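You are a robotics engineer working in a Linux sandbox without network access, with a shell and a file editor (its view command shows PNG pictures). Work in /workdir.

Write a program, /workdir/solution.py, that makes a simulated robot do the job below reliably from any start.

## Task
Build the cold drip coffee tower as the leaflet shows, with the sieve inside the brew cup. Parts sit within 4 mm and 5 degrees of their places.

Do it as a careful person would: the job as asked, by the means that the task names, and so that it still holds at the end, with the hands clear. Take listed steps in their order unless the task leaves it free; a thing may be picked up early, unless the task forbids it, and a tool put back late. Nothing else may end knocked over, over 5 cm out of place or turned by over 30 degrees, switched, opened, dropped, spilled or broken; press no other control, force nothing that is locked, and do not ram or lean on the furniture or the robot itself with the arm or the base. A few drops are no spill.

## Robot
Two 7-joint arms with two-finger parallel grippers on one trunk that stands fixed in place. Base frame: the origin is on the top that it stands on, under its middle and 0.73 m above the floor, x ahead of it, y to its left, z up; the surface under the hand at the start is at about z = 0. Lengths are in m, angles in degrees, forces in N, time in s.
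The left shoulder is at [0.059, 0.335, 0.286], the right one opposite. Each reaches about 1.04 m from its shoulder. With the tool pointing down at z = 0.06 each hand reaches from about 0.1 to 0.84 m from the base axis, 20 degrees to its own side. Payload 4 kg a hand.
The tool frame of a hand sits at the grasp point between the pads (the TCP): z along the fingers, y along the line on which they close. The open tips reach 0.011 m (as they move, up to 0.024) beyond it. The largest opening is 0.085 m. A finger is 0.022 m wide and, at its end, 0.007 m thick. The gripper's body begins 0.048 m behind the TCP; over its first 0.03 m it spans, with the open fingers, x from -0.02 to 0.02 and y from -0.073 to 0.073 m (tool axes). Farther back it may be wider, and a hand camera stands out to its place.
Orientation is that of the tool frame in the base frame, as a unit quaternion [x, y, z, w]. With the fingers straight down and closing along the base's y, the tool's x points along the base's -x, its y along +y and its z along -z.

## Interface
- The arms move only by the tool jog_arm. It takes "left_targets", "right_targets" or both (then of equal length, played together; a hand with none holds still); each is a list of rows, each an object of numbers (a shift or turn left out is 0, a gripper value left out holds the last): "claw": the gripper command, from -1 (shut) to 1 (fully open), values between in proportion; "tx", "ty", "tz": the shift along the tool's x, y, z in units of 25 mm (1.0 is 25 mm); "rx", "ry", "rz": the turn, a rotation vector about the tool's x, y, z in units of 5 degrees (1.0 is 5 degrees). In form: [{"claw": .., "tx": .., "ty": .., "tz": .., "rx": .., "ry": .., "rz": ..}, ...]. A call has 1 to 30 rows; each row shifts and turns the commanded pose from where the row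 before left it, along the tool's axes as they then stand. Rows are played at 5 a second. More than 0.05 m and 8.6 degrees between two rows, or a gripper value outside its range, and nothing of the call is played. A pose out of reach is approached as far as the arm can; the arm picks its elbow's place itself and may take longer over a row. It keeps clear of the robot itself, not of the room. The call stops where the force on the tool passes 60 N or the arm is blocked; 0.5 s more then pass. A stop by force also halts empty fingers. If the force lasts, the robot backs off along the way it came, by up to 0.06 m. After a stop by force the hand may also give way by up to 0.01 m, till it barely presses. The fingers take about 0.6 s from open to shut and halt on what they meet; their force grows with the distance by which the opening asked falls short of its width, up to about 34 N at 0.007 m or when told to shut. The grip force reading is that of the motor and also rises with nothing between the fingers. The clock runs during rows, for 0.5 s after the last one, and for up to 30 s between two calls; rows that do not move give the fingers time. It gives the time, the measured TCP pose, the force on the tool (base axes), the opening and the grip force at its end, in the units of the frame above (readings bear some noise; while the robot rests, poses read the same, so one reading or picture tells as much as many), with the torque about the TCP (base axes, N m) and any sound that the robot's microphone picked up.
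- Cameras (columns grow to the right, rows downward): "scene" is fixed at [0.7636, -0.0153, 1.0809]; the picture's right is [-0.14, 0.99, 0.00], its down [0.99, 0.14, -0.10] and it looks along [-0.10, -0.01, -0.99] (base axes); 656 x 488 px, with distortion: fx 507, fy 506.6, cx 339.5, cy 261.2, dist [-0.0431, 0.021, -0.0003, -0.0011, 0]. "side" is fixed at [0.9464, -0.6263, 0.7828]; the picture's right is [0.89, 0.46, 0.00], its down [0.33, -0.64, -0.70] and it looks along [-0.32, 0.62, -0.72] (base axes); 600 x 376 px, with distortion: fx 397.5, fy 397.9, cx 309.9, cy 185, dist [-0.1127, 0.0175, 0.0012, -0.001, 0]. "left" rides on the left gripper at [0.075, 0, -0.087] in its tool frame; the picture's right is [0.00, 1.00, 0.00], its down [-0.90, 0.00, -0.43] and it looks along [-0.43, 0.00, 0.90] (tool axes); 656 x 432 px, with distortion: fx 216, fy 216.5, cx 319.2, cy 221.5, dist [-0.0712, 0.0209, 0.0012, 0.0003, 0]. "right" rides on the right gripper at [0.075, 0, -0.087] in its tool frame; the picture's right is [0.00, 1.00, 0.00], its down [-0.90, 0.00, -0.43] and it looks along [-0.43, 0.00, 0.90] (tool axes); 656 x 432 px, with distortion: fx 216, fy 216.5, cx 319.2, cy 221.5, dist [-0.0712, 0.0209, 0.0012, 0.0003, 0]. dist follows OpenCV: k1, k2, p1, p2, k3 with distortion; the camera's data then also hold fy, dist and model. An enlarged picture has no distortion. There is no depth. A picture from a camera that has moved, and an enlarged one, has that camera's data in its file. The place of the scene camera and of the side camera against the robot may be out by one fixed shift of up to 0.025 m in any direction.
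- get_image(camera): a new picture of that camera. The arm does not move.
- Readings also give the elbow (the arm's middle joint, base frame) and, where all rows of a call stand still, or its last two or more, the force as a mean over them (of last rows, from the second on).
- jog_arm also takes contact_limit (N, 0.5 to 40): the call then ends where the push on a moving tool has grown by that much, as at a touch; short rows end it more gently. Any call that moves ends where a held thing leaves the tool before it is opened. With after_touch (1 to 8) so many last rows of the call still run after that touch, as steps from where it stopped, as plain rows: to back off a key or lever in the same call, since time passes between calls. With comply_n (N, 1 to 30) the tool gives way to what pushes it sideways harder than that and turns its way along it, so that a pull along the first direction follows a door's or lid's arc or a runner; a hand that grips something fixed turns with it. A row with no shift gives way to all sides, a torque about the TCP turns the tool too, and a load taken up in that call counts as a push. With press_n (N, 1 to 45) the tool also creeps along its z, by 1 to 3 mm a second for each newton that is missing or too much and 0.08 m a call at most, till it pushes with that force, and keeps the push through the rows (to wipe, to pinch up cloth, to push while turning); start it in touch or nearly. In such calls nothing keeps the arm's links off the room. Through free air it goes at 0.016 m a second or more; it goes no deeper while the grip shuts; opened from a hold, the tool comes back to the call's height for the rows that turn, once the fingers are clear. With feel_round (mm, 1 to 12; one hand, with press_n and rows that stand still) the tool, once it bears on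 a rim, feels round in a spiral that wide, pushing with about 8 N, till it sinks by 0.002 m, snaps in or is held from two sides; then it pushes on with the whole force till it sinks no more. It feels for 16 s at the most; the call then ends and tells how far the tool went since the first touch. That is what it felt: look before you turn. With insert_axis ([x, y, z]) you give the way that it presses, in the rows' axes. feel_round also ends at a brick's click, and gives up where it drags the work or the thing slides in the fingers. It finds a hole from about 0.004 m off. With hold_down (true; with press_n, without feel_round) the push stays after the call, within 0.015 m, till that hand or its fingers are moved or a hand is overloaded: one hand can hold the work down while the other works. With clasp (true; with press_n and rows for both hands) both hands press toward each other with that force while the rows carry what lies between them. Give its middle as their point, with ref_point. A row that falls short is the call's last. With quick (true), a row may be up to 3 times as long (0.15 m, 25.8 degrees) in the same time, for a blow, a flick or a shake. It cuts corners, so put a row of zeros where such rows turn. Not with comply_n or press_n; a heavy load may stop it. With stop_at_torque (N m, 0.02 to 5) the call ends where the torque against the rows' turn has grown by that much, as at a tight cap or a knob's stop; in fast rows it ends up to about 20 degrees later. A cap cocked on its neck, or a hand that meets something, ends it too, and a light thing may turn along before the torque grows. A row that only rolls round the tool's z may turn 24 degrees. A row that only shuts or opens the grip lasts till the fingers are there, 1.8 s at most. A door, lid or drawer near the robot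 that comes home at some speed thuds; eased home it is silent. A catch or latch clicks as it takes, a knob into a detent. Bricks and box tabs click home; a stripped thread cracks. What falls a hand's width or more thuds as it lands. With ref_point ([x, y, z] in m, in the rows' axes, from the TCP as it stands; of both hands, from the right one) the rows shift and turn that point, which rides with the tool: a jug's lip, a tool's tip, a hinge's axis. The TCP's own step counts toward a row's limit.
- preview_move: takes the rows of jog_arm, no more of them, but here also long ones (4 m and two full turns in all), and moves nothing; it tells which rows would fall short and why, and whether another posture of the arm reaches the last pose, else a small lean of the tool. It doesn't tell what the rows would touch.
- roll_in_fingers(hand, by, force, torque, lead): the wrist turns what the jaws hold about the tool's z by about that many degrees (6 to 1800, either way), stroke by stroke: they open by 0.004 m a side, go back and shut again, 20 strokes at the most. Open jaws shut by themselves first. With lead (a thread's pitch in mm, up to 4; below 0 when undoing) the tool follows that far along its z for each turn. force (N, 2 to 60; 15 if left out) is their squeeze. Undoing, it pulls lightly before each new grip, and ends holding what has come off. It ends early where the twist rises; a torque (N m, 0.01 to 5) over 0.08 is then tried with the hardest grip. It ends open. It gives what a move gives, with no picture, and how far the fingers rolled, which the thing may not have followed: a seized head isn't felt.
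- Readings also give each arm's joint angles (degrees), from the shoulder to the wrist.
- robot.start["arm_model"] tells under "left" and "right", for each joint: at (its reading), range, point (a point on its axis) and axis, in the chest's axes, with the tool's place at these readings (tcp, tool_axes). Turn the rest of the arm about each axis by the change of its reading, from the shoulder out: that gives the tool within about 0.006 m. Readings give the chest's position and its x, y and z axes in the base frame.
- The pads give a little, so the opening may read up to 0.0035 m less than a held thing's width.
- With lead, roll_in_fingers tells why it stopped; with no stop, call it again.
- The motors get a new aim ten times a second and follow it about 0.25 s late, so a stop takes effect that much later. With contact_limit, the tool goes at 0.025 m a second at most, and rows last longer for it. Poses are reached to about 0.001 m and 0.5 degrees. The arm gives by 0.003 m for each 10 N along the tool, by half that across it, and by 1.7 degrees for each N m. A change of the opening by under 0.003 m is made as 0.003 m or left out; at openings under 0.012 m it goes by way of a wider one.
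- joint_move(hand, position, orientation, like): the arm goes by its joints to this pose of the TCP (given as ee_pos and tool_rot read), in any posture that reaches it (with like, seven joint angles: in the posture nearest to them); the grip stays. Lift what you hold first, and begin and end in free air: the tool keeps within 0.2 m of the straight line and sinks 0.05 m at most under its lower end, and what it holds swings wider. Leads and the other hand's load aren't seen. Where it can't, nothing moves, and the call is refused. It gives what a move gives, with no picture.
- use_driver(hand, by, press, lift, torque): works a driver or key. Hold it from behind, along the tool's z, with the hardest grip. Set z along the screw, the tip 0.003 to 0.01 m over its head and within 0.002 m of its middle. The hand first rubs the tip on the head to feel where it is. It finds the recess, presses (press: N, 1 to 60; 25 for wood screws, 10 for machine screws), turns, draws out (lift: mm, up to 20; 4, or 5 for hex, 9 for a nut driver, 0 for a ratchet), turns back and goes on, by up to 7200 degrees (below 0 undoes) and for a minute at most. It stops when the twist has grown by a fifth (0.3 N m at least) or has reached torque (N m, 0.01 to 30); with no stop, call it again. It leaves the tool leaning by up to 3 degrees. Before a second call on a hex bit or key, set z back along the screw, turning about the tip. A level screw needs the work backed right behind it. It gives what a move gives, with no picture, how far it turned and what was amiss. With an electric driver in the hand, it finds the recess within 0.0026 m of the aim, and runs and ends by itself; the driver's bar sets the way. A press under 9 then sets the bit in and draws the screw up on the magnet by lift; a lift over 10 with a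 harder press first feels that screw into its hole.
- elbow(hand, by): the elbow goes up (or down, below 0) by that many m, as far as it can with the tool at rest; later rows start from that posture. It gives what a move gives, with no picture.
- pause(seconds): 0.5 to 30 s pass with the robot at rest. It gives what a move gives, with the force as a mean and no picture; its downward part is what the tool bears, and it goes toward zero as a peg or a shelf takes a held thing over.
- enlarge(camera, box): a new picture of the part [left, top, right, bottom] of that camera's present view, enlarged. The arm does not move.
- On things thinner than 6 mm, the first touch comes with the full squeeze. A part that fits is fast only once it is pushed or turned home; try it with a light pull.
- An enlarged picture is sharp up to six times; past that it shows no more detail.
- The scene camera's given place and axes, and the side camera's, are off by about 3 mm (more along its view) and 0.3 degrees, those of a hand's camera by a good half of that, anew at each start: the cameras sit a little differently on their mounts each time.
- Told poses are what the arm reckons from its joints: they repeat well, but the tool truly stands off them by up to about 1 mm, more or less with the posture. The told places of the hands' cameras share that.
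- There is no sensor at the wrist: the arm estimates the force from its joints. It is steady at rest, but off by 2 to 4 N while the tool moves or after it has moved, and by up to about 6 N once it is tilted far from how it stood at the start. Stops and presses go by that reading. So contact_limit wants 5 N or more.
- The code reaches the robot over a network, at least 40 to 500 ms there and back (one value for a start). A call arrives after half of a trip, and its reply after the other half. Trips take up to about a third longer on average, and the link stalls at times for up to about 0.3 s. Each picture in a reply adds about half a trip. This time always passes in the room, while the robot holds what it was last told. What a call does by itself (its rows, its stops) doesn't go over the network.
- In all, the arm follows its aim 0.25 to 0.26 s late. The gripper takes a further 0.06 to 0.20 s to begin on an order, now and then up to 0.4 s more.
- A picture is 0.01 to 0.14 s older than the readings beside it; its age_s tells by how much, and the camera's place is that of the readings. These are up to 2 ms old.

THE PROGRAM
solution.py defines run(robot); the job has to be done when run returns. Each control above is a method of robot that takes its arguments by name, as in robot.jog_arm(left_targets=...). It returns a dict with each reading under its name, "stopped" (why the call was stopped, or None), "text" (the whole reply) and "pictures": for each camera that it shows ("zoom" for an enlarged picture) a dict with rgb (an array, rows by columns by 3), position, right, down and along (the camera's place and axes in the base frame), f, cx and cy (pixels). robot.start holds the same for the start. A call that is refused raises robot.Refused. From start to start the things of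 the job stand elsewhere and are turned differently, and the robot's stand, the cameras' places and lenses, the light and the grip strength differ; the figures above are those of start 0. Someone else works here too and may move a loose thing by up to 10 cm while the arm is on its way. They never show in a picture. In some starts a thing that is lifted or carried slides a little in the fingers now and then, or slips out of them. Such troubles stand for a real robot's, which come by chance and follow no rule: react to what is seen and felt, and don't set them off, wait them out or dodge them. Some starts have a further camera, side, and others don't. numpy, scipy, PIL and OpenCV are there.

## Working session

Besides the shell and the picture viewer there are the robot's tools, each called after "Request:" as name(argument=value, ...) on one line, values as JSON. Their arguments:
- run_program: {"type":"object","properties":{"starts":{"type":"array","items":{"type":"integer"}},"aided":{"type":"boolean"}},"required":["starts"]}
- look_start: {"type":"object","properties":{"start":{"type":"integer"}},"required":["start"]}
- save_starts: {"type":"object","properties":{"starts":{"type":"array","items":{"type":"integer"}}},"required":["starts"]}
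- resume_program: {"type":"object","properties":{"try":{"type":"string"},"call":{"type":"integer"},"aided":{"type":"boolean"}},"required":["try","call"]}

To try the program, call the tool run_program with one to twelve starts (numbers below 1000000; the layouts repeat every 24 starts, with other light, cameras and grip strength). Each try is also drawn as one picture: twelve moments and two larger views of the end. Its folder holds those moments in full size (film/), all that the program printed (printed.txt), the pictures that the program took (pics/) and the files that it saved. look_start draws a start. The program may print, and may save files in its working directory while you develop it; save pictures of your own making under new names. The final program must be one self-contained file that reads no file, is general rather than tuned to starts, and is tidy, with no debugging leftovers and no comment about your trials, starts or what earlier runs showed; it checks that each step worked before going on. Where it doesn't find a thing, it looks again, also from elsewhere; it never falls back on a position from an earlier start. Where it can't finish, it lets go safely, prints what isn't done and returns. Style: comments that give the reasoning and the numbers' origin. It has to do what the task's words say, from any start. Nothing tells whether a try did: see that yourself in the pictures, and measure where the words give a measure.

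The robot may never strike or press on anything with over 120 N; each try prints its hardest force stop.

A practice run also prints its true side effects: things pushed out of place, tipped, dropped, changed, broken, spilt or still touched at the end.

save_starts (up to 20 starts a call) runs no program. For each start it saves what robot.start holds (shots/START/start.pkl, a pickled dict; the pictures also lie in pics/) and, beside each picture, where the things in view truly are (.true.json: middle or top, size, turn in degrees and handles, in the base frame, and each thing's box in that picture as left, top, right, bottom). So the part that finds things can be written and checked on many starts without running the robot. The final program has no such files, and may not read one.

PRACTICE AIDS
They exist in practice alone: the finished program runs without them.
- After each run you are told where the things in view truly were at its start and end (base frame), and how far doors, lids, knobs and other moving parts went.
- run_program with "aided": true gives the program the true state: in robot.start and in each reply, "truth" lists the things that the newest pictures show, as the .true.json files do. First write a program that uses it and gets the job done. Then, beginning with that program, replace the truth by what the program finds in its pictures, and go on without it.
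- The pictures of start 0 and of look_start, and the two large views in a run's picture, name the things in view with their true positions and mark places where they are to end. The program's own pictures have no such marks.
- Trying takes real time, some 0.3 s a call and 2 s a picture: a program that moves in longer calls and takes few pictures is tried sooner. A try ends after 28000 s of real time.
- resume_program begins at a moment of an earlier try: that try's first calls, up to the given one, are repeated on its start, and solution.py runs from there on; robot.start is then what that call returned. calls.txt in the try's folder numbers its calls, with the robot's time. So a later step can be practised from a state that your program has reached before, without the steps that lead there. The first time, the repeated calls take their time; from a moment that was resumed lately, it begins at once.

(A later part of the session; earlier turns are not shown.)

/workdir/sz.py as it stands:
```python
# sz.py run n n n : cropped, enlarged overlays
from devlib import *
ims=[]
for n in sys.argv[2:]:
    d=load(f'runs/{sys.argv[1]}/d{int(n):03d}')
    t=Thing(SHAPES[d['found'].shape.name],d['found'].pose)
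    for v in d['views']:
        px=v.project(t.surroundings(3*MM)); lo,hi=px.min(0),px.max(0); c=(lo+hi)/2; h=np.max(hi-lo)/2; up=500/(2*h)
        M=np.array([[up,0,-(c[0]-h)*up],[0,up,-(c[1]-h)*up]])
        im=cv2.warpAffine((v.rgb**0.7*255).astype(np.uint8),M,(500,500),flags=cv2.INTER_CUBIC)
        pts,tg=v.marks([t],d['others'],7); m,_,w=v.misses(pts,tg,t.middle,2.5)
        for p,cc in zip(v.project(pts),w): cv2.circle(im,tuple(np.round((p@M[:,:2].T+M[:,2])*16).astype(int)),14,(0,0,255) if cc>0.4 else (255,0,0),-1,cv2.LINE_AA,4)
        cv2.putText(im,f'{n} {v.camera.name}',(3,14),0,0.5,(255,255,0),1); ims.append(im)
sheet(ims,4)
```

```bash
cd /workdir; for s in 1 3 4 7; do echo == $s; grep -E "PLACED|TROUBLE|TRUTH|TEXT|END|calib" runs/015_start$s/log.txt | cut -c1-170; done
```

```text
== 1
  36.1 calibrate left base [549.6  75.3   8.2] tilt 0.0 [ 2.51 -0.95 -1.25] [-0.26 -0.03  0.02] [0.85 0.93 0.89 0.91] [ 0.05 -0.01  0.37] [ 0.02 -0.05 -0.32] [ 0.   -0.09
  63.2 calibrate right base [550.   75.2   8.1] tilt 0.0 [ 0.08 -1.86 -1.67] [-0.29  0.08  0.01] [0.86 0.94 0.86 0.86] [-0.23  0.01  0.26] [ 0.11 -0.16 -0.18] [0.12 0.05 
 103.6       TRUTH small carafe [480. -90.  84.] tilt 0
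 106.0       TRUTH small carafe [550.  75. 103.] tilt 0
 113.1       TRUTH small carafe [550.  75.  80.] tilt 0
 120.3       TRUTH small carafe [550.  74.  69.] tilt 1
 128.2 PLACED carafe [550.4  74.3  28.1] tilt 0.0 cpu 6 real 134
 134.8       TRUTH green counter mat [585.  75.  19.] tilt 0
 152.7       TRUTH long post [ 694. -235.  120.] tilt 0
 155.0       TRUTH long post [ 695. -235.  260.] tilt 0
 157.5       TRUTH long post [578.  23. 261.] tilt 0
 161.0       TRUTH long post [579.  23. 134.] tilt 0
 167.9       TRUTH long post [579.  23. 110.] tilt 0
 175.4       TRUTH long post [580.  23.  91.] tilt 0
 184.1 PLACED long post [580.7  23.2  14.1] tilt 0.0 cpu 6 real 190
 203.8       TRUTH long post [ 696. -175.  119.] tilt 0
 206.2       TRUTH long post [ 695. -175.  160.] tilt 0
 208.0       TRUTH long post [581. 127. 159.] tilt 0
 211.7       TRUTH long post [580. 127. 134.] tilt 0
 220.1       TRUTH long post [580. 127. 109.] tilt 0
 227.4       TRUTH long post [580. 127.  90.] tilt 0
 236.3 PLACED long post [581.  126.2  14.1] tilt 0.0 cpu 5 real 254
 261.3       TRUTH long post [ 694. -296.  119.] tilt 1
 263.6       TRUTH long post [ 695. -296.  179.] tilt 1
 265.7       TRUTH long post [489.  74. 182.] tilt 0
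 270.2       TRUTH long post [490.  74. 134.] tilt 0
 276.1       TRUTH long post [490.  75. 109.] tilt 1
 283.3       TRUTH long post [490.  75.  90.] tilt 0
 292.8 PLACED long post [490.5  75.6  14.1] tilt 0.0 cpu 5 real 312
 315.6       TRUTH wooden ring [525. 394.  57.] tilt 0
 317.9       TRUTH wooden ring [525. 395. 177.] tilt 0
 320.4       TRUTH wooden ring [549.  76. 201.] tilt 0
 330.2       TRUTH wooden ring [550.  75. 175.] tilt 0
 338.1       TRUTH wooden ring [549.  76. 148.] tilt 0
 348.3 PLACED ring [550.1  75.9 144.1] tilt 0.0 cpu 7 real 377
 372.0       TRUTH steel brew cup [ 579. -115.   73.] tilt 0
 374.4       TRUTH steel brew cup [ 578. -115.  233.] tilt 0
 377.0       TRUTH steel brew cup [549.  76. 232.] tilt 0
 379.8       TRUTH steel brew cup [550.  77. 212.] tilt 0
 385.5       TRUTH steel brew cup [550.  75. 188.] tilt 0
 393.3       TRUTH steel brew cup [551.  75. 150.] tilt 0
 404.7 PLACED cup [550.8  73.5 121.1] tilt 0.0 cpu 7 real 444
 438.2       TRUTH coffee sieve [734.  23.  65.] tilt 0
 440.6       TRUTH coffee sieve [734.  22. 205.] tilt 0
 443.1       TRUTH coffee sieve [551.  75. 233.] tilt 1
 451.0       TRUTH coffee sieve [551.  75. 208.] tilt 0
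 458.2       TRUTH coffee sieve [550.  75. 161.] tilt 0
 463.4       TRUTH coffee sieve [551.  76. 146.] tilt 0
 470.3 TROUBLE the sieve does not sit right
 480.2 TROUBLE there is no way to take the sieve
 480.2 TROUBLE there is no way to take the sieve
 480.2 TROUBLE there is no way to take the sieve
 480.2 TROUBLE there is no way to take the sieve
 480.2 TROUBLE there is no way to take the sieve
 480.2 TROUBLE there is no way to take the sieve
 480.2 TROUBLE there is no way to take the sieve
 480.2 END real 588
== 3
  36.5 calibrate left base [549.7 -26.    7.8] tilt 0.0 [ 1.2  -2.2  -3.43] [-0.3   0.04  0.05] [0.84 0.91 0.88 0.9 ] [ 0.07 -0.04  0.4 ] [ 0.03 -0.   -0.26] [-0.   -0.15
  63.3 calibrate right base [549.9 -24.8   8.4] tilt 0.0 [ 2.69 -2.3  -0.25] [-0.24  0.01 -0.05] [0.81 0.85 0.81 0.8 ] [-0.4   0.04  0.25] [ 0.17 -0.02 -0.36] [-0.03 -0.1
 102.3       TRUTH blue water reservoir [517. 137.  95.] tilt 3
 104.7       TRUTH blue water reservoir [517. 138. 116.] tilt 3
 105.7       TRUTH blue water reservoir [477. 141. 115.] tilt 2
 107.4       TRUTH blue water reservoir [478. 142. 108.] tilt 2
 112.9       TRUTH blue water reservoir [480. 140.  83.] tilt 0
 120.1       TRUTH blue water reservoir [479. 140.  61.] tilt 0
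 122.7       TRUTH blue water reservoir [479. 140.  96.] tilt 0
 186.8       TRUTH small carafe [ 495. -180.   84.] tilt 0
 189.4       TRUTH small carafe [550. -25. 103.] tilt 0
 196.7       TRUTH small carafe [550. -25.  80.] tilt 0
 203.3       TRUTH small carafe [550. -25.  69.] tilt 0
 211.2 PLACED carafe [550.7 -25.3  28.1] tilt 0.0 cpu 21 real 231
 216.8       TRUTH green counter mat [585. -25.  19.] tilt 0
 232.1       TRUTH long post [ 695. -274.  120.] tilt 0
 234.5       TRUTH long post [ 696. -275.  180.] tilt 0
 236.5       TRUTH long post [581. -77. 181.] tilt 0
 239.7       TRUTH long post [581. -77. 133.] tilt 0
 245.7       TRUTH long post [580. -77. 109.] tilt 0
 254.6       TRUTH long post [579. -77.  90.] tilt 0
 263.3 PLACED long post [580.2 -77.1  14.1] tilt 0.0 cpu 6 real 287
 284.0       TRUTH long post [ 695. -335.  120.] tilt 0
 286.4       TRUTH long post [ 695. -334.  240.] tilt 0
 288.8       TRUTH long post [581.  28. 239.] tilt 0
 293.0       TRUTH long post [580.  27. 134.] tilt 0
 300.2       TRUTH long post [579.  26. 110.] tilt 0
 307.6       TRUTH long post [580.  26.  90.] tilt 0
 316.4 PLACED long post [580.5  26.3  14.1] tilt 0.0 cpu 5 real 344
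 339.1       TRUTH long post [ 695. -395.  120.] tilt 0
 341.5       TRUTH long post [ 695. -395.  180.] tilt 0
 343.5       TRUTH long post [489. -26. 181.] tilt 0
 348.0       TRUTH long post [490. -25. 133.] tilt 0
 353.9       TRUTH long post [490. -26. 109.] tilt 0
 361.4       TRUTH long post [490. -25.  90.] tilt 1
 370.3 PLACED long post [490.4 -24.9  14.1] tilt 0.0 cpu 5 real 401
 391.5       TRUTH wooden ring [ 525. -344.   58.] tilt 0
 393.8       TRUTH wooden ring [ 525. -344.  178.] tilt 0
 396.3       TRUTH wooden ring [549. -24. 199.] tilt 0
 404.8       TRUTH wooden ring [549. -25. 175.] tilt 0
 410.4       TRUTH wooden ring [550. -25. 148.] tilt 0
 420.6 PLACED ring [550.8 -24.9 144.1] tilt 0.0 cpu 6 real 456
 442.4       TRUTH steel brew cup [ 633. -207.   73.] tilt 0
 444.8       TRUTH steel brew cup [ 633. -207.  233.] tilt 0
 447.5       TRUTH steel brew cup [551. -24. 232.] tilt 0
 450.4       TRUTH steel brew cup [550. -25. 213.] tilt 0
 455.9       TRUTH steel brew cup [550. -25. 188.] tilt 0
 464.5       TRUTH steel brew cup [550. -24. 150.] tilt 0
 475.3 PLACED cup [550.9 -24.7 121.1] tilt 0.0 cpu 5 real 515
 507.2       TRUTH coffee sieve [726. -68.  65.] tilt 1
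 509.5       TRUTH coffee sieve [726. -67. 205.] tilt 1
 512.0       TRUTH coffee sieve [550. -24. 233.] tilt 1
 518.8       TRUTH coffee sieve [550. -24. 207.] tilt 0
 526.2       TRUTH coffee sieve [550. -23. 160.] tilt 0
 531.3       TRUTH coffee sieve [549. -25. 146.] tilt 0
 538.3 PLACED sieve [549.6 -26.1 125.6] tilt 0.0 cpu 11 real 575
 555.7       TRUTH white drip dish [655.  94.  19.] tilt 0
 565.1 TROUBLE the hand met something on its way to the dish
 594.3       TRUTH white drip dish [655.  94.  54.] tilt 0
 596.9       TRUTH white drip dish [655.  95. 194.] tilt 0
 599.3       TRUTH white drip dish [551. -25. 221.] tilt 0
 606.7       TRUTH white drip dish [549. -24. 197.] tilt 1
 615.2       TRUTH white drip dish [549. -24. 184.] tilt 1
 623.7 PLACED dish [548.5 -23.  174.1] tilt 0.0 cpu 9 real 665
 647.4       TRUTH short post [696. 285.  92.] tilt 0
 649.8       TRUTH short post [695. 286. 192.] tilt 0
 652.2       TRUTH short post [699.  46. 193.] tilt 1
 655.3       TRUTH short post [699.  45. 245.] tilt 1
 657.1       TRUTH short post [578. -75. 244.] tilt 0
 664.4       TRUTH short post [579. -76. 220.] tilt 1
 673.9       TRUTH short post [579. -76. 202.] tilt 0
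 683.1 PLACED short post [578.4 -75.9 153.1] tilt 0.0 cpu 10 real 735
 703.6       TRUTH short post [695. 345.  93.] tilt 0
 705.9       TRUTH short post [580.  27. 244.] tilt 0
 714.2       TRUTH short post [579.  27. 220.] tilt 0
 724.2       TRUTH short post [579.  27. 202.] tilt 0
 733.3 PLACED short post [579.7  26.1 153.1] tilt 0.0 cpu 6 real 794
 753.3       TRUTH short post [695. 224.  92.] tilt 0
 755.7       TRUTH short post [695. 225. 193.] tilt 0
 758.3       TRUTH short post [489. 143. 193.] tilt 0
 761.2       TRUTH short post [488. 144. 245.] tilt 1
 763.0       TRUTH short post [489. -26. 245.] tilt 0
 770.0       TRUTH short post [489. -26. 219.] tilt 0
 779.3       TRUTH short post [490. -26. 202.] tilt 0
 788.6 PLACED short post [489.2 -25.5 153.1] tilt 0.0 cpu 7 real 865
 812.3       TRUTH wooden ring [525. 296.  57.] tilt 0
 814.9       TRUTH wooden ring [525. 297. 277.] tilt 0
 818.1       TRUTH wooden ring [548. -25. 286.] tilt 0
 826.0       TRUTH wooden ring [549. -26. 261.] tilt 0
 835.9       TRUTH wooden ring [549. -26. 242.] tilt 0
 845.2 PLACED ring [549.2 -25.5 238.1] tilt 0.0 cpu 9 real 930
 874.4       TRUTH blue water reservoir [481. 140. 316.] tilt 0
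 877.5       TRUTH blue water reservoir [549. -25. 329.] tilt 0
 885.7       TRUTH blue water reservoir [550. -25. 304.] tilt 1
 893.3       TRUTH blue water reservoir [549. -26. 269.] tilt 0
 904.2 PLACED reservoir [549.6 -26.  218.1] tilt 0.0 cpu 7 real 995
 931.4       TRUTH reservoir lid [720. 111.  53.] tilt 0
 933.8       TRUTH reservoir lid [722. 112. 333.] tilt 0
 937.4       TRUTH reservoir lid [548. -26. 362.] tilt 1
 946.1       TRUTH reservoir lid [549. -26. 336.] tilt 0
 956.3       TRUTH reservoir lid [549. -25. 324.] tilt 0
 965.0 PLACED lid [548.6 -25.1 315.1] tilt 0.0 cpu 12 real 1068
 995.0       TRUTH brass valve rod [704.  25.  92.] tilt 1
 997.3       TRUTH brass valve rod [704.  25. 172.] tilt 1
 999.6       TRUTH brass valve rod [670.  96. 171.] tilt 1
1002.0       TRUTH brass valve rod [670.  96. 412.] tilt 1
1005.1       TRUTH brass valve rod [548. -24. 412.] tilt 1
1012.8       TRUTH brass valve rod [549. -25. 389.] tilt 1
1020.9       TRUTH brass valve rod [548. -24. 327.] tilt 1
1027.5       TRUTH brass valve rod [547. -25. 302.] tilt 0
1038.3 PLACED rod [546.5 -24.9 253.1] tilt 0.0 cpu 14 real 1176
1048.1 END real 1181
== 4
  39.4 calibrate left base [550.3  75.4   8.7] tilt 0.0 [ 2.37 -0.03 -0.71] [-0.26 -0.02 -0.02] [0.83 0.88 0.83 0.87] [-0.18 -0.07  0.19] [-0.04  0.28 -0.36] [ 0.28 -0.12
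  68.1 calibrate right base [550.8  74.9   8.1] tilt 0.0 [ 2.22 -2.01 -1.76] [-0.18 -0.05 -0.05] [0.82 0.92 0.85 0.85] [-0.29  0.12  0.03] [ 0.12 -0.01 -0.4 ] [-0.08 -0.1
 114.2       TRUTH blue water reservoir [501. 167.  81.] tilt 58
 116.7       TRUTH blue water reservoir [501. 167. 101.] tilt 58
 117.9       TRUTH blue water reservoir [479. 240. 110.] tilt 1
 128.7       TRUTH blue water reservoir [480. 241.  84.] tilt 1
 140.8       TRUTH blue water reservoir [479. 241.  95.] tilt 5
 169.4       TRUTH blue water reservoir [481. 241.  63.] tilt 0
 216.8       TRUTH small carafe [ 488. -105.   85.] tilt 0
 219.3       TRUTH small carafe [550.  76. 104.] tilt 0
 227.0       TRUTH small carafe [551.  75.  79.] tilt 0
 235.5       TRUTH small carafe [549.  76.  69.] tilt 0
 245.3 PLACED carafe [548.9  76.4  28.4] tilt 0.0 cpu 21 real 259
 245.3       TRUTH platter [ 390. -245. -127.] tilt 0
 256.1       TRUTH green counter mat [585.  75.  19.] tilt 0
 271.8       TRUTH long post [ 695. -295.  120.] tilt 0
 274.3       TRUTH long post [ 695. -295.  260.] tilt 0
 276.9       TRUTH long post [581.  24. 261.] tilt 0
 281.0       TRUTH long post [579.  24. 133.] tilt 0
 288.9       TRUTH long post [579.  23. 110.] tilt 0
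 299.8       TRUTH long post [580.  23.  90.] tilt 0
 309.7 PLACED long post [581.3  23.5  14.4] tilt 0.0 cpu 6 real 326
 334.4       TRUTH long post [ 695. -174.  120.] tilt 0
 336.9       TRUTH long post [ 696. -175.  160.] tilt 0
 338.9       TRUTH long post [579. 127. 159.] tilt 1
 343.0       TRUTH long post [580. 127. 134.] tilt 0
 349.5       TRUTH long post [580. 127. 109.] tilt 0
 359.1       TRUTH long post [580. 127.  90.] tilt 0
 369.3 PLACED long post [580.9 127.9  14.4] tilt 0.0 cpu 6 real 391
 392.6       TRUTH long post [ 695. -235.  120.] tilt 0
 395.2       TRUTH long post [ 695. -235.  200.] tilt 0
 397.4       TRUTH long post [490.  75. 199.] tilt 1
 401.7       TRUTH long post [490.  76. 136.] tilt 0
 408.8       TRUTH long post [490.  75. 109.] tilt 0
 420.8       TRUTH long post [490.  75.  90.] tilt 0
 430.9 PLACED long post [491.3  75.4  14.4] tilt 0.0 cpu 6 real 450
 457.5       TRUTH wooden ring [526. 395.  58.] tilt 0
 460.0       TRUTH wooden ring [526. 395. 178.] tilt 0
 462.7       TRUTH wooden ring [550.  75. 200.] tilt 0
 473.0       TRUTH wooden ring [550.  75. 176.] tilt 0
 481.6       TRUTH wooden ring [550.  76. 148.] tilt 0
 492.4 PLACED ring [549.9  76.9 144.4] tilt 0.0 cpu 6 real 516
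 519.9       TRUTH steel brew cup [614. -60.  73.] tilt 0
 522.4       TRUTH steel brew cup [614. -61. 234.] tilt 0
 525.2       TRUTH steel brew cup [550.  78. 233.] tilt 0
 527.9       TRUTH steel brew cup [550.  76. 213.] tilt 0
 534.3       TRUTH steel brew cup [550.  76. 187.] tilt 1
 545.2       TRUTH steel brew cup [551.  76. 150.] tilt 0
 557.5 PLACED cup [551.5  75.5 121.4] tilt 0.0 cpu 8 real 593
 596.5       TRUTH coffee sieve [695. -75.  66.] tilt 0
 599.0       TRUTH coffee sieve [695. -75. 206.] tilt 0
 601.5       TRUTH coffee sieve [552.  75. 233.] tilt 0
 610.1       TRUTH coffee sieve [551.  75. 207.] tilt 1
 621.5       TRUTH coffee sieve [551.  76. 160.] tilt 0
 626.9       TRUTH coffee sieve [552.  76. 146.] tilt 0
 634.7 PLACED sieve [551.5  76.5 125.9] tilt 0.0 cpu 19 real 667
 660.4       TRUTH white drip dish [538. 312.  19.] tilt 0
 672.8 TROUBLE the dish was not between the fingers
 704.4       TRUTH white drip dish [538. 312.  54.] tilt 0
 707.0       TRUTH white drip dish [538. 313. 194.] tilt 0
 709.6       TRUTH white drip dish [550.  78. 221.] tilt 0
 718.4       TRUTH white drip dish [551.  76. 197.] tilt 0
 727.1       TRUTH white drip dish [551.  76. 184.] tilt 0
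 737.3 PLACED dish [550.6  77.  174.4] tilt 0.0 cpu 7 real 771
 762.3       TRUTH short post [695. 325.  93.] tilt 0
 764.8       TRUTH short post [695. 326. 273.] tilt 0
 768.0       TRUTH short post [579.  26. 272.] tilt 1
 772.0       TRUTH short post [580.  25. 246.] tilt 1
 778.1       TRUTH short post [580.  24. 220.] tilt 0
 787.4       TRUTH short post [580.  24. 202.] tilt 0
 797.7 PLACED short post [580.   25.5 153.4] tilt 0.0 cpu 6 real 838
 819.4       TRUTH short post [695. 385.  92.] tilt 0
 822.0       TRUTH short post [695. 385. 112.] tilt 0
 823.1       TRUTH short post [580. 130. 245.] tilt 1
 831.6       TRUTH short post [581. 128. 221.] tilt 1
 841.9       TRUTH short post [581. 128. 202.] tilt 0
 852.4 PLACED short post [580.3 127.6 153.4] tilt 0.0 cpu 6 real 898
 876.3       TRUTH short post [695. 445.  93.] tilt 0
 878.8       TRUTH short post [695. 445. 133.] tilt 0
 880.9       TRUTH short post [488.  77. 246.] tilt 1
 890.7       TRUTH short post [490.  76. 221.] tilt 0
 903.4       TRUTH short post [490.  76. 202.] tilt 0
 913.9 PLACED short post [489.5  76.2 153.4] tilt 0.0 cpu 8 real 963
 947.8       TRUTH wooden ring [ 525. -245.   58.] tilt 0
 950.3       TRUTH wooden ring [ 526. -244.  278.] tilt 0
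 953.8       TRUTH wooden ring [549.  76. 287.] tilt 0
 963.4       TRUTH wooden ring [550.  75. 261.] tilt 0
 974.4       TRUTH wooden ring [549.  75. 242.] tilt 0
 985.8 PLACED ring [550.3  75.6 238.4] tilt 0.0 cpu 9 real 1045
1012.8       TRUTH blue water reservoir [481. 241. 316.] tilt 0
1016.0       TRUTH blue water reservoir [550.  76. 328.] tilt 0
1024.9       TRUTH blue water reservoir [549.  76. 304.] tilt 1
1037.7       TRUTH blue water reservoir [550.  76. 269.] tilt 1
1050.1 PLACED reservoir [549.1  76.2 218.4] tilt 0.0 cpu 9 real 1126
1082.1       TRUTH reservoir lid [701.   3.  52.] tilt 0
1084.9       TRUTH reservoir lid [701.   5. 332.] tilt 0
1088.6       TRUTH reservoir lid [549.  77. 361.] tilt 0
1097.8       TRUTH reservoir lid [550.  75. 336.] tilt 0
1106.3       TRUTH reservoir lid [550.  76. 324.] tilt 0
1116.0 PLACED lid [550.2  76.5 315.4] tilt 0.0 cpu 13 real 1199
1148.9       TRUTH brass valve rod [705. 126.  92.] tilt 1
1151.6       TRUTH brass valve rod [705. 126. 192.] tilt 1
1154.7       TRUTH brass valve rod [549. 245. 191.] tilt 1
1157.6       TRUTH brass valve rod [549. 246. 413.] tilt 2
1160.8       TRUTH brass valve rod [550.  75. 412.] tilt 1
1169.3       TRUTH brass valve rod [550.  76. 389.] tilt 0
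1179.0       TRUTH brass valve rod [551.  77. 328.] tilt 0
1185.7       TRUTH brass valve rod [551.  78. 303.] tilt 0
1197.7 PLACED rod [550.7  77.3 253.4] tilt 0.0 cpu 13 real 1318
1207.9 END real 1323
== 7
  37.7 calibrate left base [550.1  75.5   8.4] tilt 0.0 [ 0.26 -0.09 -1.56] [-0.27  0.11  0.09] [0.86 0.94 0.89 0.92] [ 0.01 -0.12  0.02] [-0.16  0.28 -0.29] [ 0.33 -0.18
  64.8 calibrate right base [549.7  75.3   7.7] tilt 0.0 [ 1.91 -0.76 -2.99] [ 0.    0.01 -0.04] [0.84 0.94 0.88 0.85] [-0.29  0.07  0.01] [ 0.29 -0.14  0.16] [-0.13  0.1
 104.4       TRUTH small carafe [479. -62.  84.] tilt 0
 106.8       TRUTH small carafe [550.  76. 104.] tilt 0
 114.0       TRUTH small carafe [550.  76.  80.] tilt 0
 121.7       TRUTH small carafe [549.  76.  69.] tilt 0
 130.5 PLACED carafe [549.4  76.6  28. ] tilt 0.0 cpu 6 real 134
 137.4       TRUTH green counter mat [585.  75.  19.] tilt 0
 155.4       TRUTH long post [ 695. -175.  120.] tilt 0
 157.8       TRUTH long post [ 694. -175.  160.] tilt 0
 159.7       TRUTH long post [582.  24. 159.] tilt 0
 162.8       TRUTH long post [579.  24. 135.] tilt 0
 168.3       TRUTH long post [579.  23. 110.] tilt 0
 174.4       TRUTH long post [579.  23.  90.] tilt 0
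 183.8 PLACED long post [579.8  23.4  14. ] tilt 0.0 cpu 5 real 186
 205.1       TRUTH long post [ 695. -235.  120.] tilt 0
 207.4       TRUTH long post [ 696. -235.  239.] tilt 0
 209.9       TRUTH long post [579. 127. 240.] tilt 0
 214.1       TRUTH long post [579. 128. 134.] tilt 0
 221.4       TRUTH long post [580. 126. 110.] tilt 1
 230.9       TRUTH long post [581. 127.  90.] tilt 0
 240.8 PLACED long post [580.3 126.8  14. ] tilt 0.0 cpu 5 real 250
 262.5       TRUTH long post [ 695. -295.  110.] tilt 0
 264.9       TRUTH long post [ 695. -295.  170.] tilt 0
 266.9       TRUTH long post [489.  74. 168.] tilt 0
 271.6       TRUTH long post [489.  75. 124.] tilt 0
 277.6       TRUTH long post [490.  75. 110.] tilt 0
 286.8       TRUTH long post [490.  75.  90.] tilt 0
 296.5 PLACED long post [490.5  74.8  14. ] tilt 0.0 cpu 5 real 311
 317.2       TRUTH wooden ring [526. 395.  57.] tilt 0
 319.6       TRUTH wooden ring [526. 396. 178.] tilt 0
 322.1       TRUTH wooden ring [550.  75. 199.] tilt 0
 332.2       TRUTH wooden ring [550.  76. 175.] tilt 0
 339.8       TRUTH wooden ring [551.  76. 148.] tilt 0
 350.1 PLACED ring [550.   75.8 144. ] tilt 0.0 cpu 6 real 377
 372.9       TRUTH steel brew cup [590. -90.  73.] tilt 0
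 375.3       TRUTH steel brew cup [590. -91. 233.] tilt 0
 378.1       TRUTH steel brew cup [549.  76. 233.] tilt 0
 380.9       TRUTH steel brew cup [550.  75. 213.] tilt 0
 386.7       TRUTH steel brew cup [550.  75. 188.] tilt 0
 397.7       TRUTH steel brew cup [550.  75. 150.] tilt 0
 408.9 PLACED cup [549.7  74.5 121. ] tilt 0.0 cpu 7 real 442
 436.2       TRUTH coffee sieve [675. 182.  66.] tilt 1
 438.6       TRUTH coffee sieve [675. 181. 205.] tilt 1
 441.1       TRUTH coffee sieve [550.  74. 232.] tilt 0
 448.8       TRUTH coffee sieve [549.  76. 207.] tilt 0
 456.5       TRUTH coffee sieve [550.  76. 162.] tilt 0
 461.7       TRUTH coffee sieve [550.  76. 146.] tilt 0
 468.6 PLACED sieve [549.9  76.  125.5] tilt 0.0 cpu 8 real 502
 496.9       TRUTH white drip dish [581. 207.  54.] tilt 0
 499.4       TRUTH white drip dish [581. 207. 214.] tilt 0
 502.2       TRUTH white drip dish [549.  75. 222.] tilt 0
 511.8       TRUTH white drip dish [549.  76. 197.] tilt 0
 519.8       TRUTH white drip dish [550.  76. 185.] tilt 0
 528.9 PLACED dish [549.2  75.4 174. ] tilt 0.0 cpu 8 real 566
 553.8       TRUTH short post [695. 444.  92.] tilt 0
 556.2       TRUTH short post [695. 444. 272.] tilt 0
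 559.5       TRUTH short post [581.  23. 271.] tilt 1
 564.1       TRUTH short post [579.  23. 247.] tilt 0
 569.9       TRUTH short post [580.  24. 220.] tilt 0
 582.1       TRUTH short post [579.  24. 202.] tilt 0
 592.1 PLACED short post [579.3  24.7 153. ] tilt 0.0 cpu 9 real 635
 614.1       TRUTH short post [695. 324.  92.] tilt 0
 616.5       TRUTH short post [695. 324. 152.] tilt 0
 618.5       TRUTH short post [581. 128. 245.] tilt 0
 626.1       TRUTH short post [580. 127. 220.] tilt 0
 634.9       TRUTH short post [580. 127. 202.] tilt 0
 644.6 PLACED short post [579.9 127.6 153. ] tilt 0.0 cpu 7 real 693
 668.3       TRUTH short post [695. 385.  93.] tilt 1
 670.7       TRUTH short post [696. 384. 152.] tilt 0
 673.0       TRUTH short post [490.  74. 245.] tilt 0
 681.6       TRUTH short post [490.  75. 220.] tilt 0
 690.3       TRUTH short post [490.  75. 202.] tilt 0
 699.8 PLACED short post [490.4  75.3 153. ] tilt 0.0 cpu 7 real 753
 719.9       TRUTH wooden ring [ 525. -244.   57.] tilt 0
 722.3       TRUTH wooden ring [ 525. -244.  278.] tilt 0
 725.5       TRUTH wooden ring [549.  75. 285.] tilt 0
 734.6       TRUTH wooden ring [550.  75. 261.] tilt 0
 742.0       TRUTH wooden ring [550.  75. 242.] tilt 0
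 752.0 PLACED ring [549.4  75.6 238. ] tilt 0.0 cpu 8 real 816
 782.5       TRUTH blue water reservoir [480. 240.  97.] tilt 0
 785.1       TRUTH blue water reservoir [480. 241. 317.] tilt 0
 788.3       TRUTH blue water reservoir [550.  75. 329.] tilt 1
 796.6       TRUTH blue water reservoir [550.  75. 304.] tilt 0
 802.7       TRUTH blue water reservoir [549.  76. 269.] tilt 0
 814.1 PLACED reservoir [549.8  76.8 218. ] tilt 0.0 cpu 7 real 882
 844.0       TRUTH reservoir lid [703.  42.  53.] tilt 0
 846.4       TRUTH reservoir lid [704.  42. 232.] tilt 0
 849.7       TRUTH reservoir lid [670. -46. 232.] tilt 1
 851.9       TRUTH reservoir lid [669. -44. 360.] tilt 1
 854.3       TRUTH reservoir lid [550.  76. 362.] tilt 1
 863.1       TRUTH reservoir lid [549.  75. 337.] tilt 0
 870.6       TRUTH reservoir lid [549.  76. 324.] tilt 0
 879.2 PLACED lid [549.6  76.3 315. ] tilt 0.0 cpu 9 real 945
 908.0       TRUTH brass valve rod [704. 126.  91.] tilt 1
 910.6       TRUTH brass valve rod [704. 126. 192.] tilt 1
 913.5       TRUTH brass valve rod [551. 246. 191.] tilt 1
 916.3       TRUTH brass valve rod [549. 245. 413.] tilt 1
 919.3       TRUTH brass valve rod [550.  75. 413.] tilt 1
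 927.5       TRUTH brass valve rod [549.  76. 388.] tilt 0
 938.4       TRUTH brass valve rod [550.  77. 327.] tilt 0
 945.0       TRUTH brass valve rod [550.  77. 302.] tilt 0
 955.6 PLACED rod [549.9  77.5 253. ] tilt 0.0 cpu 10 real 1028
 965.1 END real 1033
```

```bash
cd /workdir; grep -n -B22 -m1 "does not sit" runs/015_start1/log.txt | cut -c1-220; python sz.py 015_start1 $(grep "locate.*sieve" runs/015_start1/log.txt | tail -4 | sed 's/.*locate d0*\([0-9]*\).*/\1/')
```

```text
153- 404.7 PLACED cup [550.8  73.5 121.1] tilt 0.0 cpu 7 real 444
154- 404.7 SNAP s0245_step6.pkl
155- 404.7 CHOOSE ('right', 'sieve [734.8  22.6   9.2] tilt 0.0', 'tilt 60', array([-15.21,   0.  ,  56.74]), 'slack', 0.008, 'cost 6.71') 5.5s
156- 416.3   grip right 30.0 -> 29.4 0.1
157- 428.4   locate d032 sieve [733.3  21.9   8.9] tilt 0.3 moved [-1.38 -0.59 -0.36] 0.3deg agr [0.88 0.88] shifts [0. 0. 0.] [0. 0. 0.] 0.4s
158- 428.4   confirm - [('rod', 0.74)]  []
159- 436.1   feel right left 0.8 F [-3.7 -1.7 -0.6] j [  4  68  -8  69 -76  49 -53] 
160- 438.2   grip right 0.0 -> 14.1 43.7
161- 438.2       TRUTH coffee sieve [734.  23.  65.] tilt 0
162- 440.6       TRUTH coffee sieve [734.  22. 205.] tilt 0
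163- 443.1       TRUTH coffee sieve [551.  75. 233.] tilt 1
164- 451.0   grip left 85.0 -> 84.8 0.0
165- 451.0   locate d033 sieve [550.8  75.1 212.3] tilt 0.7 moved [-0.17  0.92  0.8 ] 0.3deg agr [0.83 0.81] shifts [0.02 0.36 1.04] [-0.01 -0.22  1.  ] 0.3s
166- 451.0       TRUTH coffee sieve [551.  75. 208.] tilt 0
167- 454.2   locate d034 sieve [550.5  75.  187. ] tilt 0.1 moved [-0.26  0.04  0.16] 0.3deg agr [0.84 0.85] shifts [-0.05  0.42  1.11] [ 0.03 -0.24  0.95] 0.3s
168- 458.2       TRUTH coffee sieve [550.  75. 161.] tilt 0
169- 463.4   feel right left 0.8 F [-1.  -1.  -1.6] j [  8  45 -10  94 -74  54 -50] 
170- 463.4   locate d035 sieve [550.2  74.4 139.6] tilt 0.1 moved [ 0.17 -0.61 -0.48] 0.2deg agr [0.18 0.68] shifts [0.05 0.2  1.1 ] [-0.05 -0.23  1.01] 0.2s
171- 463.4   insert True miss 1.1
172- 463.4       TRUTH coffee sieve [551.  76. 146.] tilt 0
173- 465.8   grip right 18.1 -> 18.2 0.1
174- 470.3   locate d036 sieve [555.2  70.  120.2] tilt 2.9 moved [ 4.45 -3.79 -5.45] 2.9deg agr [0.  0.8] shifts [-0.03  0.18  0.92] [ 0.04 -0.2   0.83] 0.2s
175: 470.3 TROUBLE the sieve does not sit right
```

```bash
cd /workdir; awk '$1>=538 && $1<=592' runs/015_start3/log.txt | cut -c1-200; awk '$2>=538 && $2<=566' runs/015_start3/calls.txt | tr '\n' ';';echo; awk '$1>=634 && $1<=675' runs/015_start4/log.txt | cut -c1-200; awk '$2>=634 && $2<=675' runs/015_start4/calls.txt | tr '\n' ';'; echo; awk '$1>=100 && $1<=200' runs/015_start4/log.txt | cut -c1-180
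```

```text
 538.3   locate d047 sieve [549.6 -26.3 125.1] tilt 0.5 moved [-0.6  -0.92 -0.46] 0.5deg agr [0.   0.73] shifts [0.08 0.61 1.08] [-0.1  -0.74  0.02] 0.3s
 538.3 PLACED sieve [549.6 -26.1 125.6] tilt 0.0 cpu 11 real 575
 538.3 SNAP s0347_step7.pkl
 538.3 CHOOSE ('left', 'dish [630.6 141.4   8.2] tilt 0.0', 'tilt 0', array([ 0.  ,  0.  , 30.33]), 'slack', 0.008, 'cost 1.62') 2.9s
 548.3   grip left 70.0 -> 70.3 0.1
 555.7   locate d048 dish [630.6 140.7   8.4] tilt 0.1 moved [-0.04 -0.67  0.23] 0.1deg agr [0.91 0.9 ] shifts [0. 0. 0.] [0. 0. 0.] 0.8s
 555.7   confirm - [('ring', 0.62), ('reservoir', 0.45), ('lid', 0.88), ('short post', 0.54), ('short post', 0.56), ('rod', 0.66)]  []
 555.7       TRUTH white drip dish [655.  94.  19.] tilt 0
 562.5   feel left left 8.3 F [-1.2  1.7  0.9] j [22 54  8 70 -8 56  2] stopped in row 12 (left hand): the force on the tool changed by as much as was asked; the commanded pose now lies on the row's l
 565.1 TROUBLE the hand met something on its way to the dish
 565.1 SNAP s0360_survey.pkl
 568.7     move left [0.42 0.52 0.34] err 4.1 mm 0.51 deg j [-19  14  12  84  -3  82  61] pred [-2 82 60] strain 0.00
 568.7   confirm d049 [('ring', 0.83), ('reservoir', 0.64), ('dish', 0.05), ('lid', 0.75), ('short post', 0.73), ('short post', 0.77), ('short post', 0.64), ('rod', 0.69)] ABSENT ['dish']
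 568.7 gather d050 0.9s missing []
 568.7     dish [655.5  93.8   8.2] tilt 0.0 0.67
 568.7 CHOOSE ('left', 'dish [655.5  93.8   8.2] tilt 0.0', 'tilt 0', array([ 0.  ,  0.  , 30.33]), 'slack', 0.008, 'cost 1.62') 1.7s
 573.6   grip left 70.0 -> 70.3 0.0
 577.4     move left [0.61 0.14 0.17] err 2.5 mm 0.49 deg j [ 24  42  10  70  -7  68 -14] pred [ -5  68 -15] strain 0.00
 582.4   locate d051 dish [655.9  93.4   9. ] tilt 0.2 moved [ 0.32 -0.49  0.76] 0.2deg agr [0.88 0.9 ] shifts [0. 0. 0.] [0. 0. 0.] 0.6s
 582.4   confirm - [('reservoir', 0.14), ('lid', 0.81), ('short post', 0.64), ('rod', 0.63)]  []
 590.7   feel left left 0.7 F [1.2 1.2 0.7] j [ 25  60   8  59  -8  62 -17] 
345 538.3 s jog_arm;346 538.4 s enlarge;347 538.5 s enlarge;348 547.4 s jog_arm;349 548.3 s jog_arm;350 550.8 s jog_arm;351 551.7 s jog_arm;352 551.8 s enlarge;353 552.8 s jog_arm;354 554.7 s jog_arm;355 555.7 s jog_arm;356 555.7 s enlarge;357 556.8 s enlarge;358 559.5 s jog_arm;359 562.5 s jog_arm;360 565.1 s jog_arm;
 634.7   locate d053 sieve [551.4  76.1 125. ] tilt 0.9 moved [ 1.07 -0.18 -0.89] 0.9deg agr [0.   0.76] shifts [ 0.72 -0.1   0.35] [-0.81  0.11  0.28] 0.4s
 634.7 PLACED sieve [551.5  76.5 125.9] tilt 0.0 cpu 19 real 667
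 634.7 SNAP s0361_step7.pkl
 634.7 CHOOSE ('left', 'dish [589.9 242.2   9.7] tilt 0.0', 'tilt 0', array([ 0.  ,  0.  , 30.33]), 'slack', 0.008, 'cost 1.62') 2.1s
 644.8   grip left 70.0 -> 70.1 0.0
 654.2   locate d054 dish [591.1 239.9   9.2] tilt 0.1 moved [ 1.14 -2.28 -0.48] 0.1deg agr [0.84 0.85] shifts [0. 0. 0.] [0. 0. 0.] 0.4s
 654.2   confirm - [('short post', 0.6), ('short post', 0.66), ('rod', 0.61), ('reservoir', 0.53)]  []
 660.4       TRUTH white drip dish [538. 312.  19.] tilt 0
 663.5   feel left left 1.0 F [-1.8  0.1  0.5] j [ -3  50 -21  86  22  48 -26] 
 668.4   grip left 0.0 -> 0.0 31.2
 669.9   grip left 70.0 -> 70.1 0.1
 672.8 TROUBLE the dish was not between the fingers
 672.8 SNAP s0381_survey.pkl
359 634.7 s jog_arm;360 634.9 s enlarge;361 635.3 s enlarge;362 643.7 s jog_arm;363 644.8 s jog_arm;364 648.6 s jog_arm;365 649.7 s jog_arm;366 649.9 s enlarge;367 651.2 s jog_arm;368 653.1 s jog_arm;369 654.2 s jog_arm;370 654.4 s enlarge;371 655.2 s enlarge;372 658.2 s jog_arm;373 659.3 s jog_arm;374 660.4 s jog_arm;375 663.5 s jog_arm;376 664.6 s jog_arm;377 665.7 s jog_arm;378 666.9 s jog_arm;379 668.4 s jog_arm;380 669.9 s jog_arm;381 672.8 s jog_arm;382 673.9 s jog_arm;
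 101.3   locate d003 reservoir [491.8 210.8  19.4] tilt 57.9 moved [-0.09  0.75  1.41] 0.7deg agr [0.66 0.86] shifts [0. 0. 0.] [0. 0. 0.] 0.4s
 101.3   locate d004 reservoir [491.8 210.8  19.4] tilt 57.9 moved [-0.  0.  0.] 0.0deg agr [0.66 0.86] shifts [0. 0. 0.] [0. 0. 0.] 0.3s
 101.3   confirm - [('dish', 0.83)]  []
 109.3   feel right left 0.9 F [ 1.9  2.5 -1.7] j [ 15  56 -22  89 -52  29 -36] 
 114.2   grip right 0.0 -> 60.0 43.1
 114.2       TRUTH blue water reservoir [501. 167.  81.] tilt 58
 116.7       TRUTH blue water reservoir [501. 167. 101.] tilt 58
 117.9       TRUTH blue water reservoir [479. 240. 110.] tilt 1
 128.7   grip left 85.0 -> 85.2 0.1
 128.7   locate d005 reservoir [479.4 241.   60.2] tilt 0.2 moved [-0.46  0.44  1.5 ] 0.4deg agr [0.78 0.59] shifts [-0.22  0.94 -0.1 ] [ 0.07 -0.29  0.66] 0.5s
 128.7       TRUTH blue water reservoir [480. 241.  84.] tilt 1
 132.5   locate d006 reservoir [477.7 235.9  35.3] tilt 5.6 moved [-0.26 -1.36  0.68] 5.4deg agr [0.56 0.46] shifts [ 1.87  3.35 -3.69] [-0.9  -1.61  1.17] 0.3s
 136.0   locate d007 reservoir [481.1 246.   34.9] tilt 5.1 moved [0.02 1.19 0.42] 4.9deg agr [0.66 0.61] shifts [-0.12  1.13 -0.01] [ 0.04 -0.36  1.33] 0.4s
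 138.3   locate d008 reservoir [477.1 236.   33.1] tilt 5.0 moved [-0.79 -1.74 -1.92] 4.8deg agr [0.61 0.45] shifts [ 1.89  2.72 -2.74] [-0.89 -1.28  0.88] 0.4s
 140.8   locate d009 reservoir [481.3 242.5  34. ] tilt 2.9 moved [ 1.18 -0.67 -0.55] 2.9deg agr [0.71 0.49] shifts [1.99 0.11 0.01] [-0.7  -0.04  1.34] 0.5s
 140.8   insert False miss 23.0
 140.8       TRUTH blue water reservoir [479. 241.  95.] tilt 5
 144.2   locate d010 reservoir [482.5 246.4  45.5] tilt 5.7 moved [0.49 1.6  1.55] 2.9deg agr [0.7  0.53] shifts [-0.87  0.42  0.09] [ 0.21 -0.1   0.31] 0.7s
 147.8   locate d011 reservoir [477.2 235.1  33.2] tilt 6.1 moved [-0.14 -3.1  -1.59] 6.5deg agr [0.61 0.47] shifts [ 2.53  2.16 -3.02] [-1.18 -1.01  1.1 ] 0.4s
 152.5   locate d012 reservoir [482.  247.8  37.1] tilt 5.7 moved [1.6  1.18 1.6 ] 5.3deg agr [0.71 0.54] shifts [ 1.18 -0.23  0.02] [-0.29  0.06  1.14] 0.5s
 157.2   locate d013 reservoir [478.4 237.8  34.2] tilt 3.5 moved [ 0.08 -1.42 -1.11] 3.0deg agr [0.65 0.51] shifts [ 1.53  1.42 -0.82] [-0.73 -0.67  1.07] 0.5s
 159.8   locate d014 reservoir [480.7 246.9  36.1] tilt 3.5 moved [0.8  1.5  1.65] 3.5deg agr [0.7  0.57] shifts [0.36 0.32 0.07] [-0.14 -0.13  1.33] 0.4s
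 159.8   insert False miss 25.4
 163.0   locate d015 reservoir [480.9 246.4  43.7] tilt 3.4 moved [-0.13  0.24 -0.23] 0.0deg agr [0.71 0.58] shifts [-0.01  0.75 -0.02] [ 0.   -0.1   0.58] 0.7s
 166.8   locate d016 reservoir [480.3 243.1  34.9] tilt 0.4 moved [-0.37  0.42  0.48] 0.4deg agr [0.68 0.58] shifts [-0.3   0.32 -2.66] [ 0.14 -0.15  1.03] 0.5s
 169.4       TRUTH blue water reservoir [481. 241.  63.] tilt 0
 172.3   feel right left 0.7 F [ 0.6  1.1 -1.1] j [49 54 -8 61  6 50  3] 
 172.3   locate d017 reservoir [481.7 241.4  13.3] tilt 0.2 moved [-0.33  0.   -0.07] 0.1deg agr [0.73 0.62] shifts [-0.07  0.39 -0.81] [ 0.04 -0.25  0.66] 0.7s
 172.3   insert True miss 1.6
 175.1   grip right 68.0 -> 67.9 0.0
 179.9   locate d018 reservoir [481.8 242.5  10.1] tilt 0.3 moved [ 1.51  0.18 -2.63] 0.3deg agr [0.91 0.64] shifts [-0.11  0.22  0.  ] [ 0.02 -0.04  0.51] 0.6s
 179.9 SNAP s0100_survey.pkl
 191.3     move right [ 0.42 -0.52  0.34] err 2.5 mm 0.38 deg j [-19  13  12  86  -3  81  61] pred [  2  81 -60] strain 0.00
 191.3   confirm - [('ring', 0.88), ('ring', 0.85), ('carafe', 0.57), ('cup', 0.81), ('dish', 0.7), ('lid', 0.89), ('sieve', 0.71), ('long post', 0.85), ('long post', 0.85), ('long
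 191.3 CHOOSE ('left', 'carafe [ 488.8 -106.3   10.5] tilt 0.0', 'tilt 0', array([ 0.  ,  0.  , 85.77]), 'slack', 0.008, 'cost 0.05') 0.4s
 196.0   grip left 62.0 -> 62.4 0.1
```

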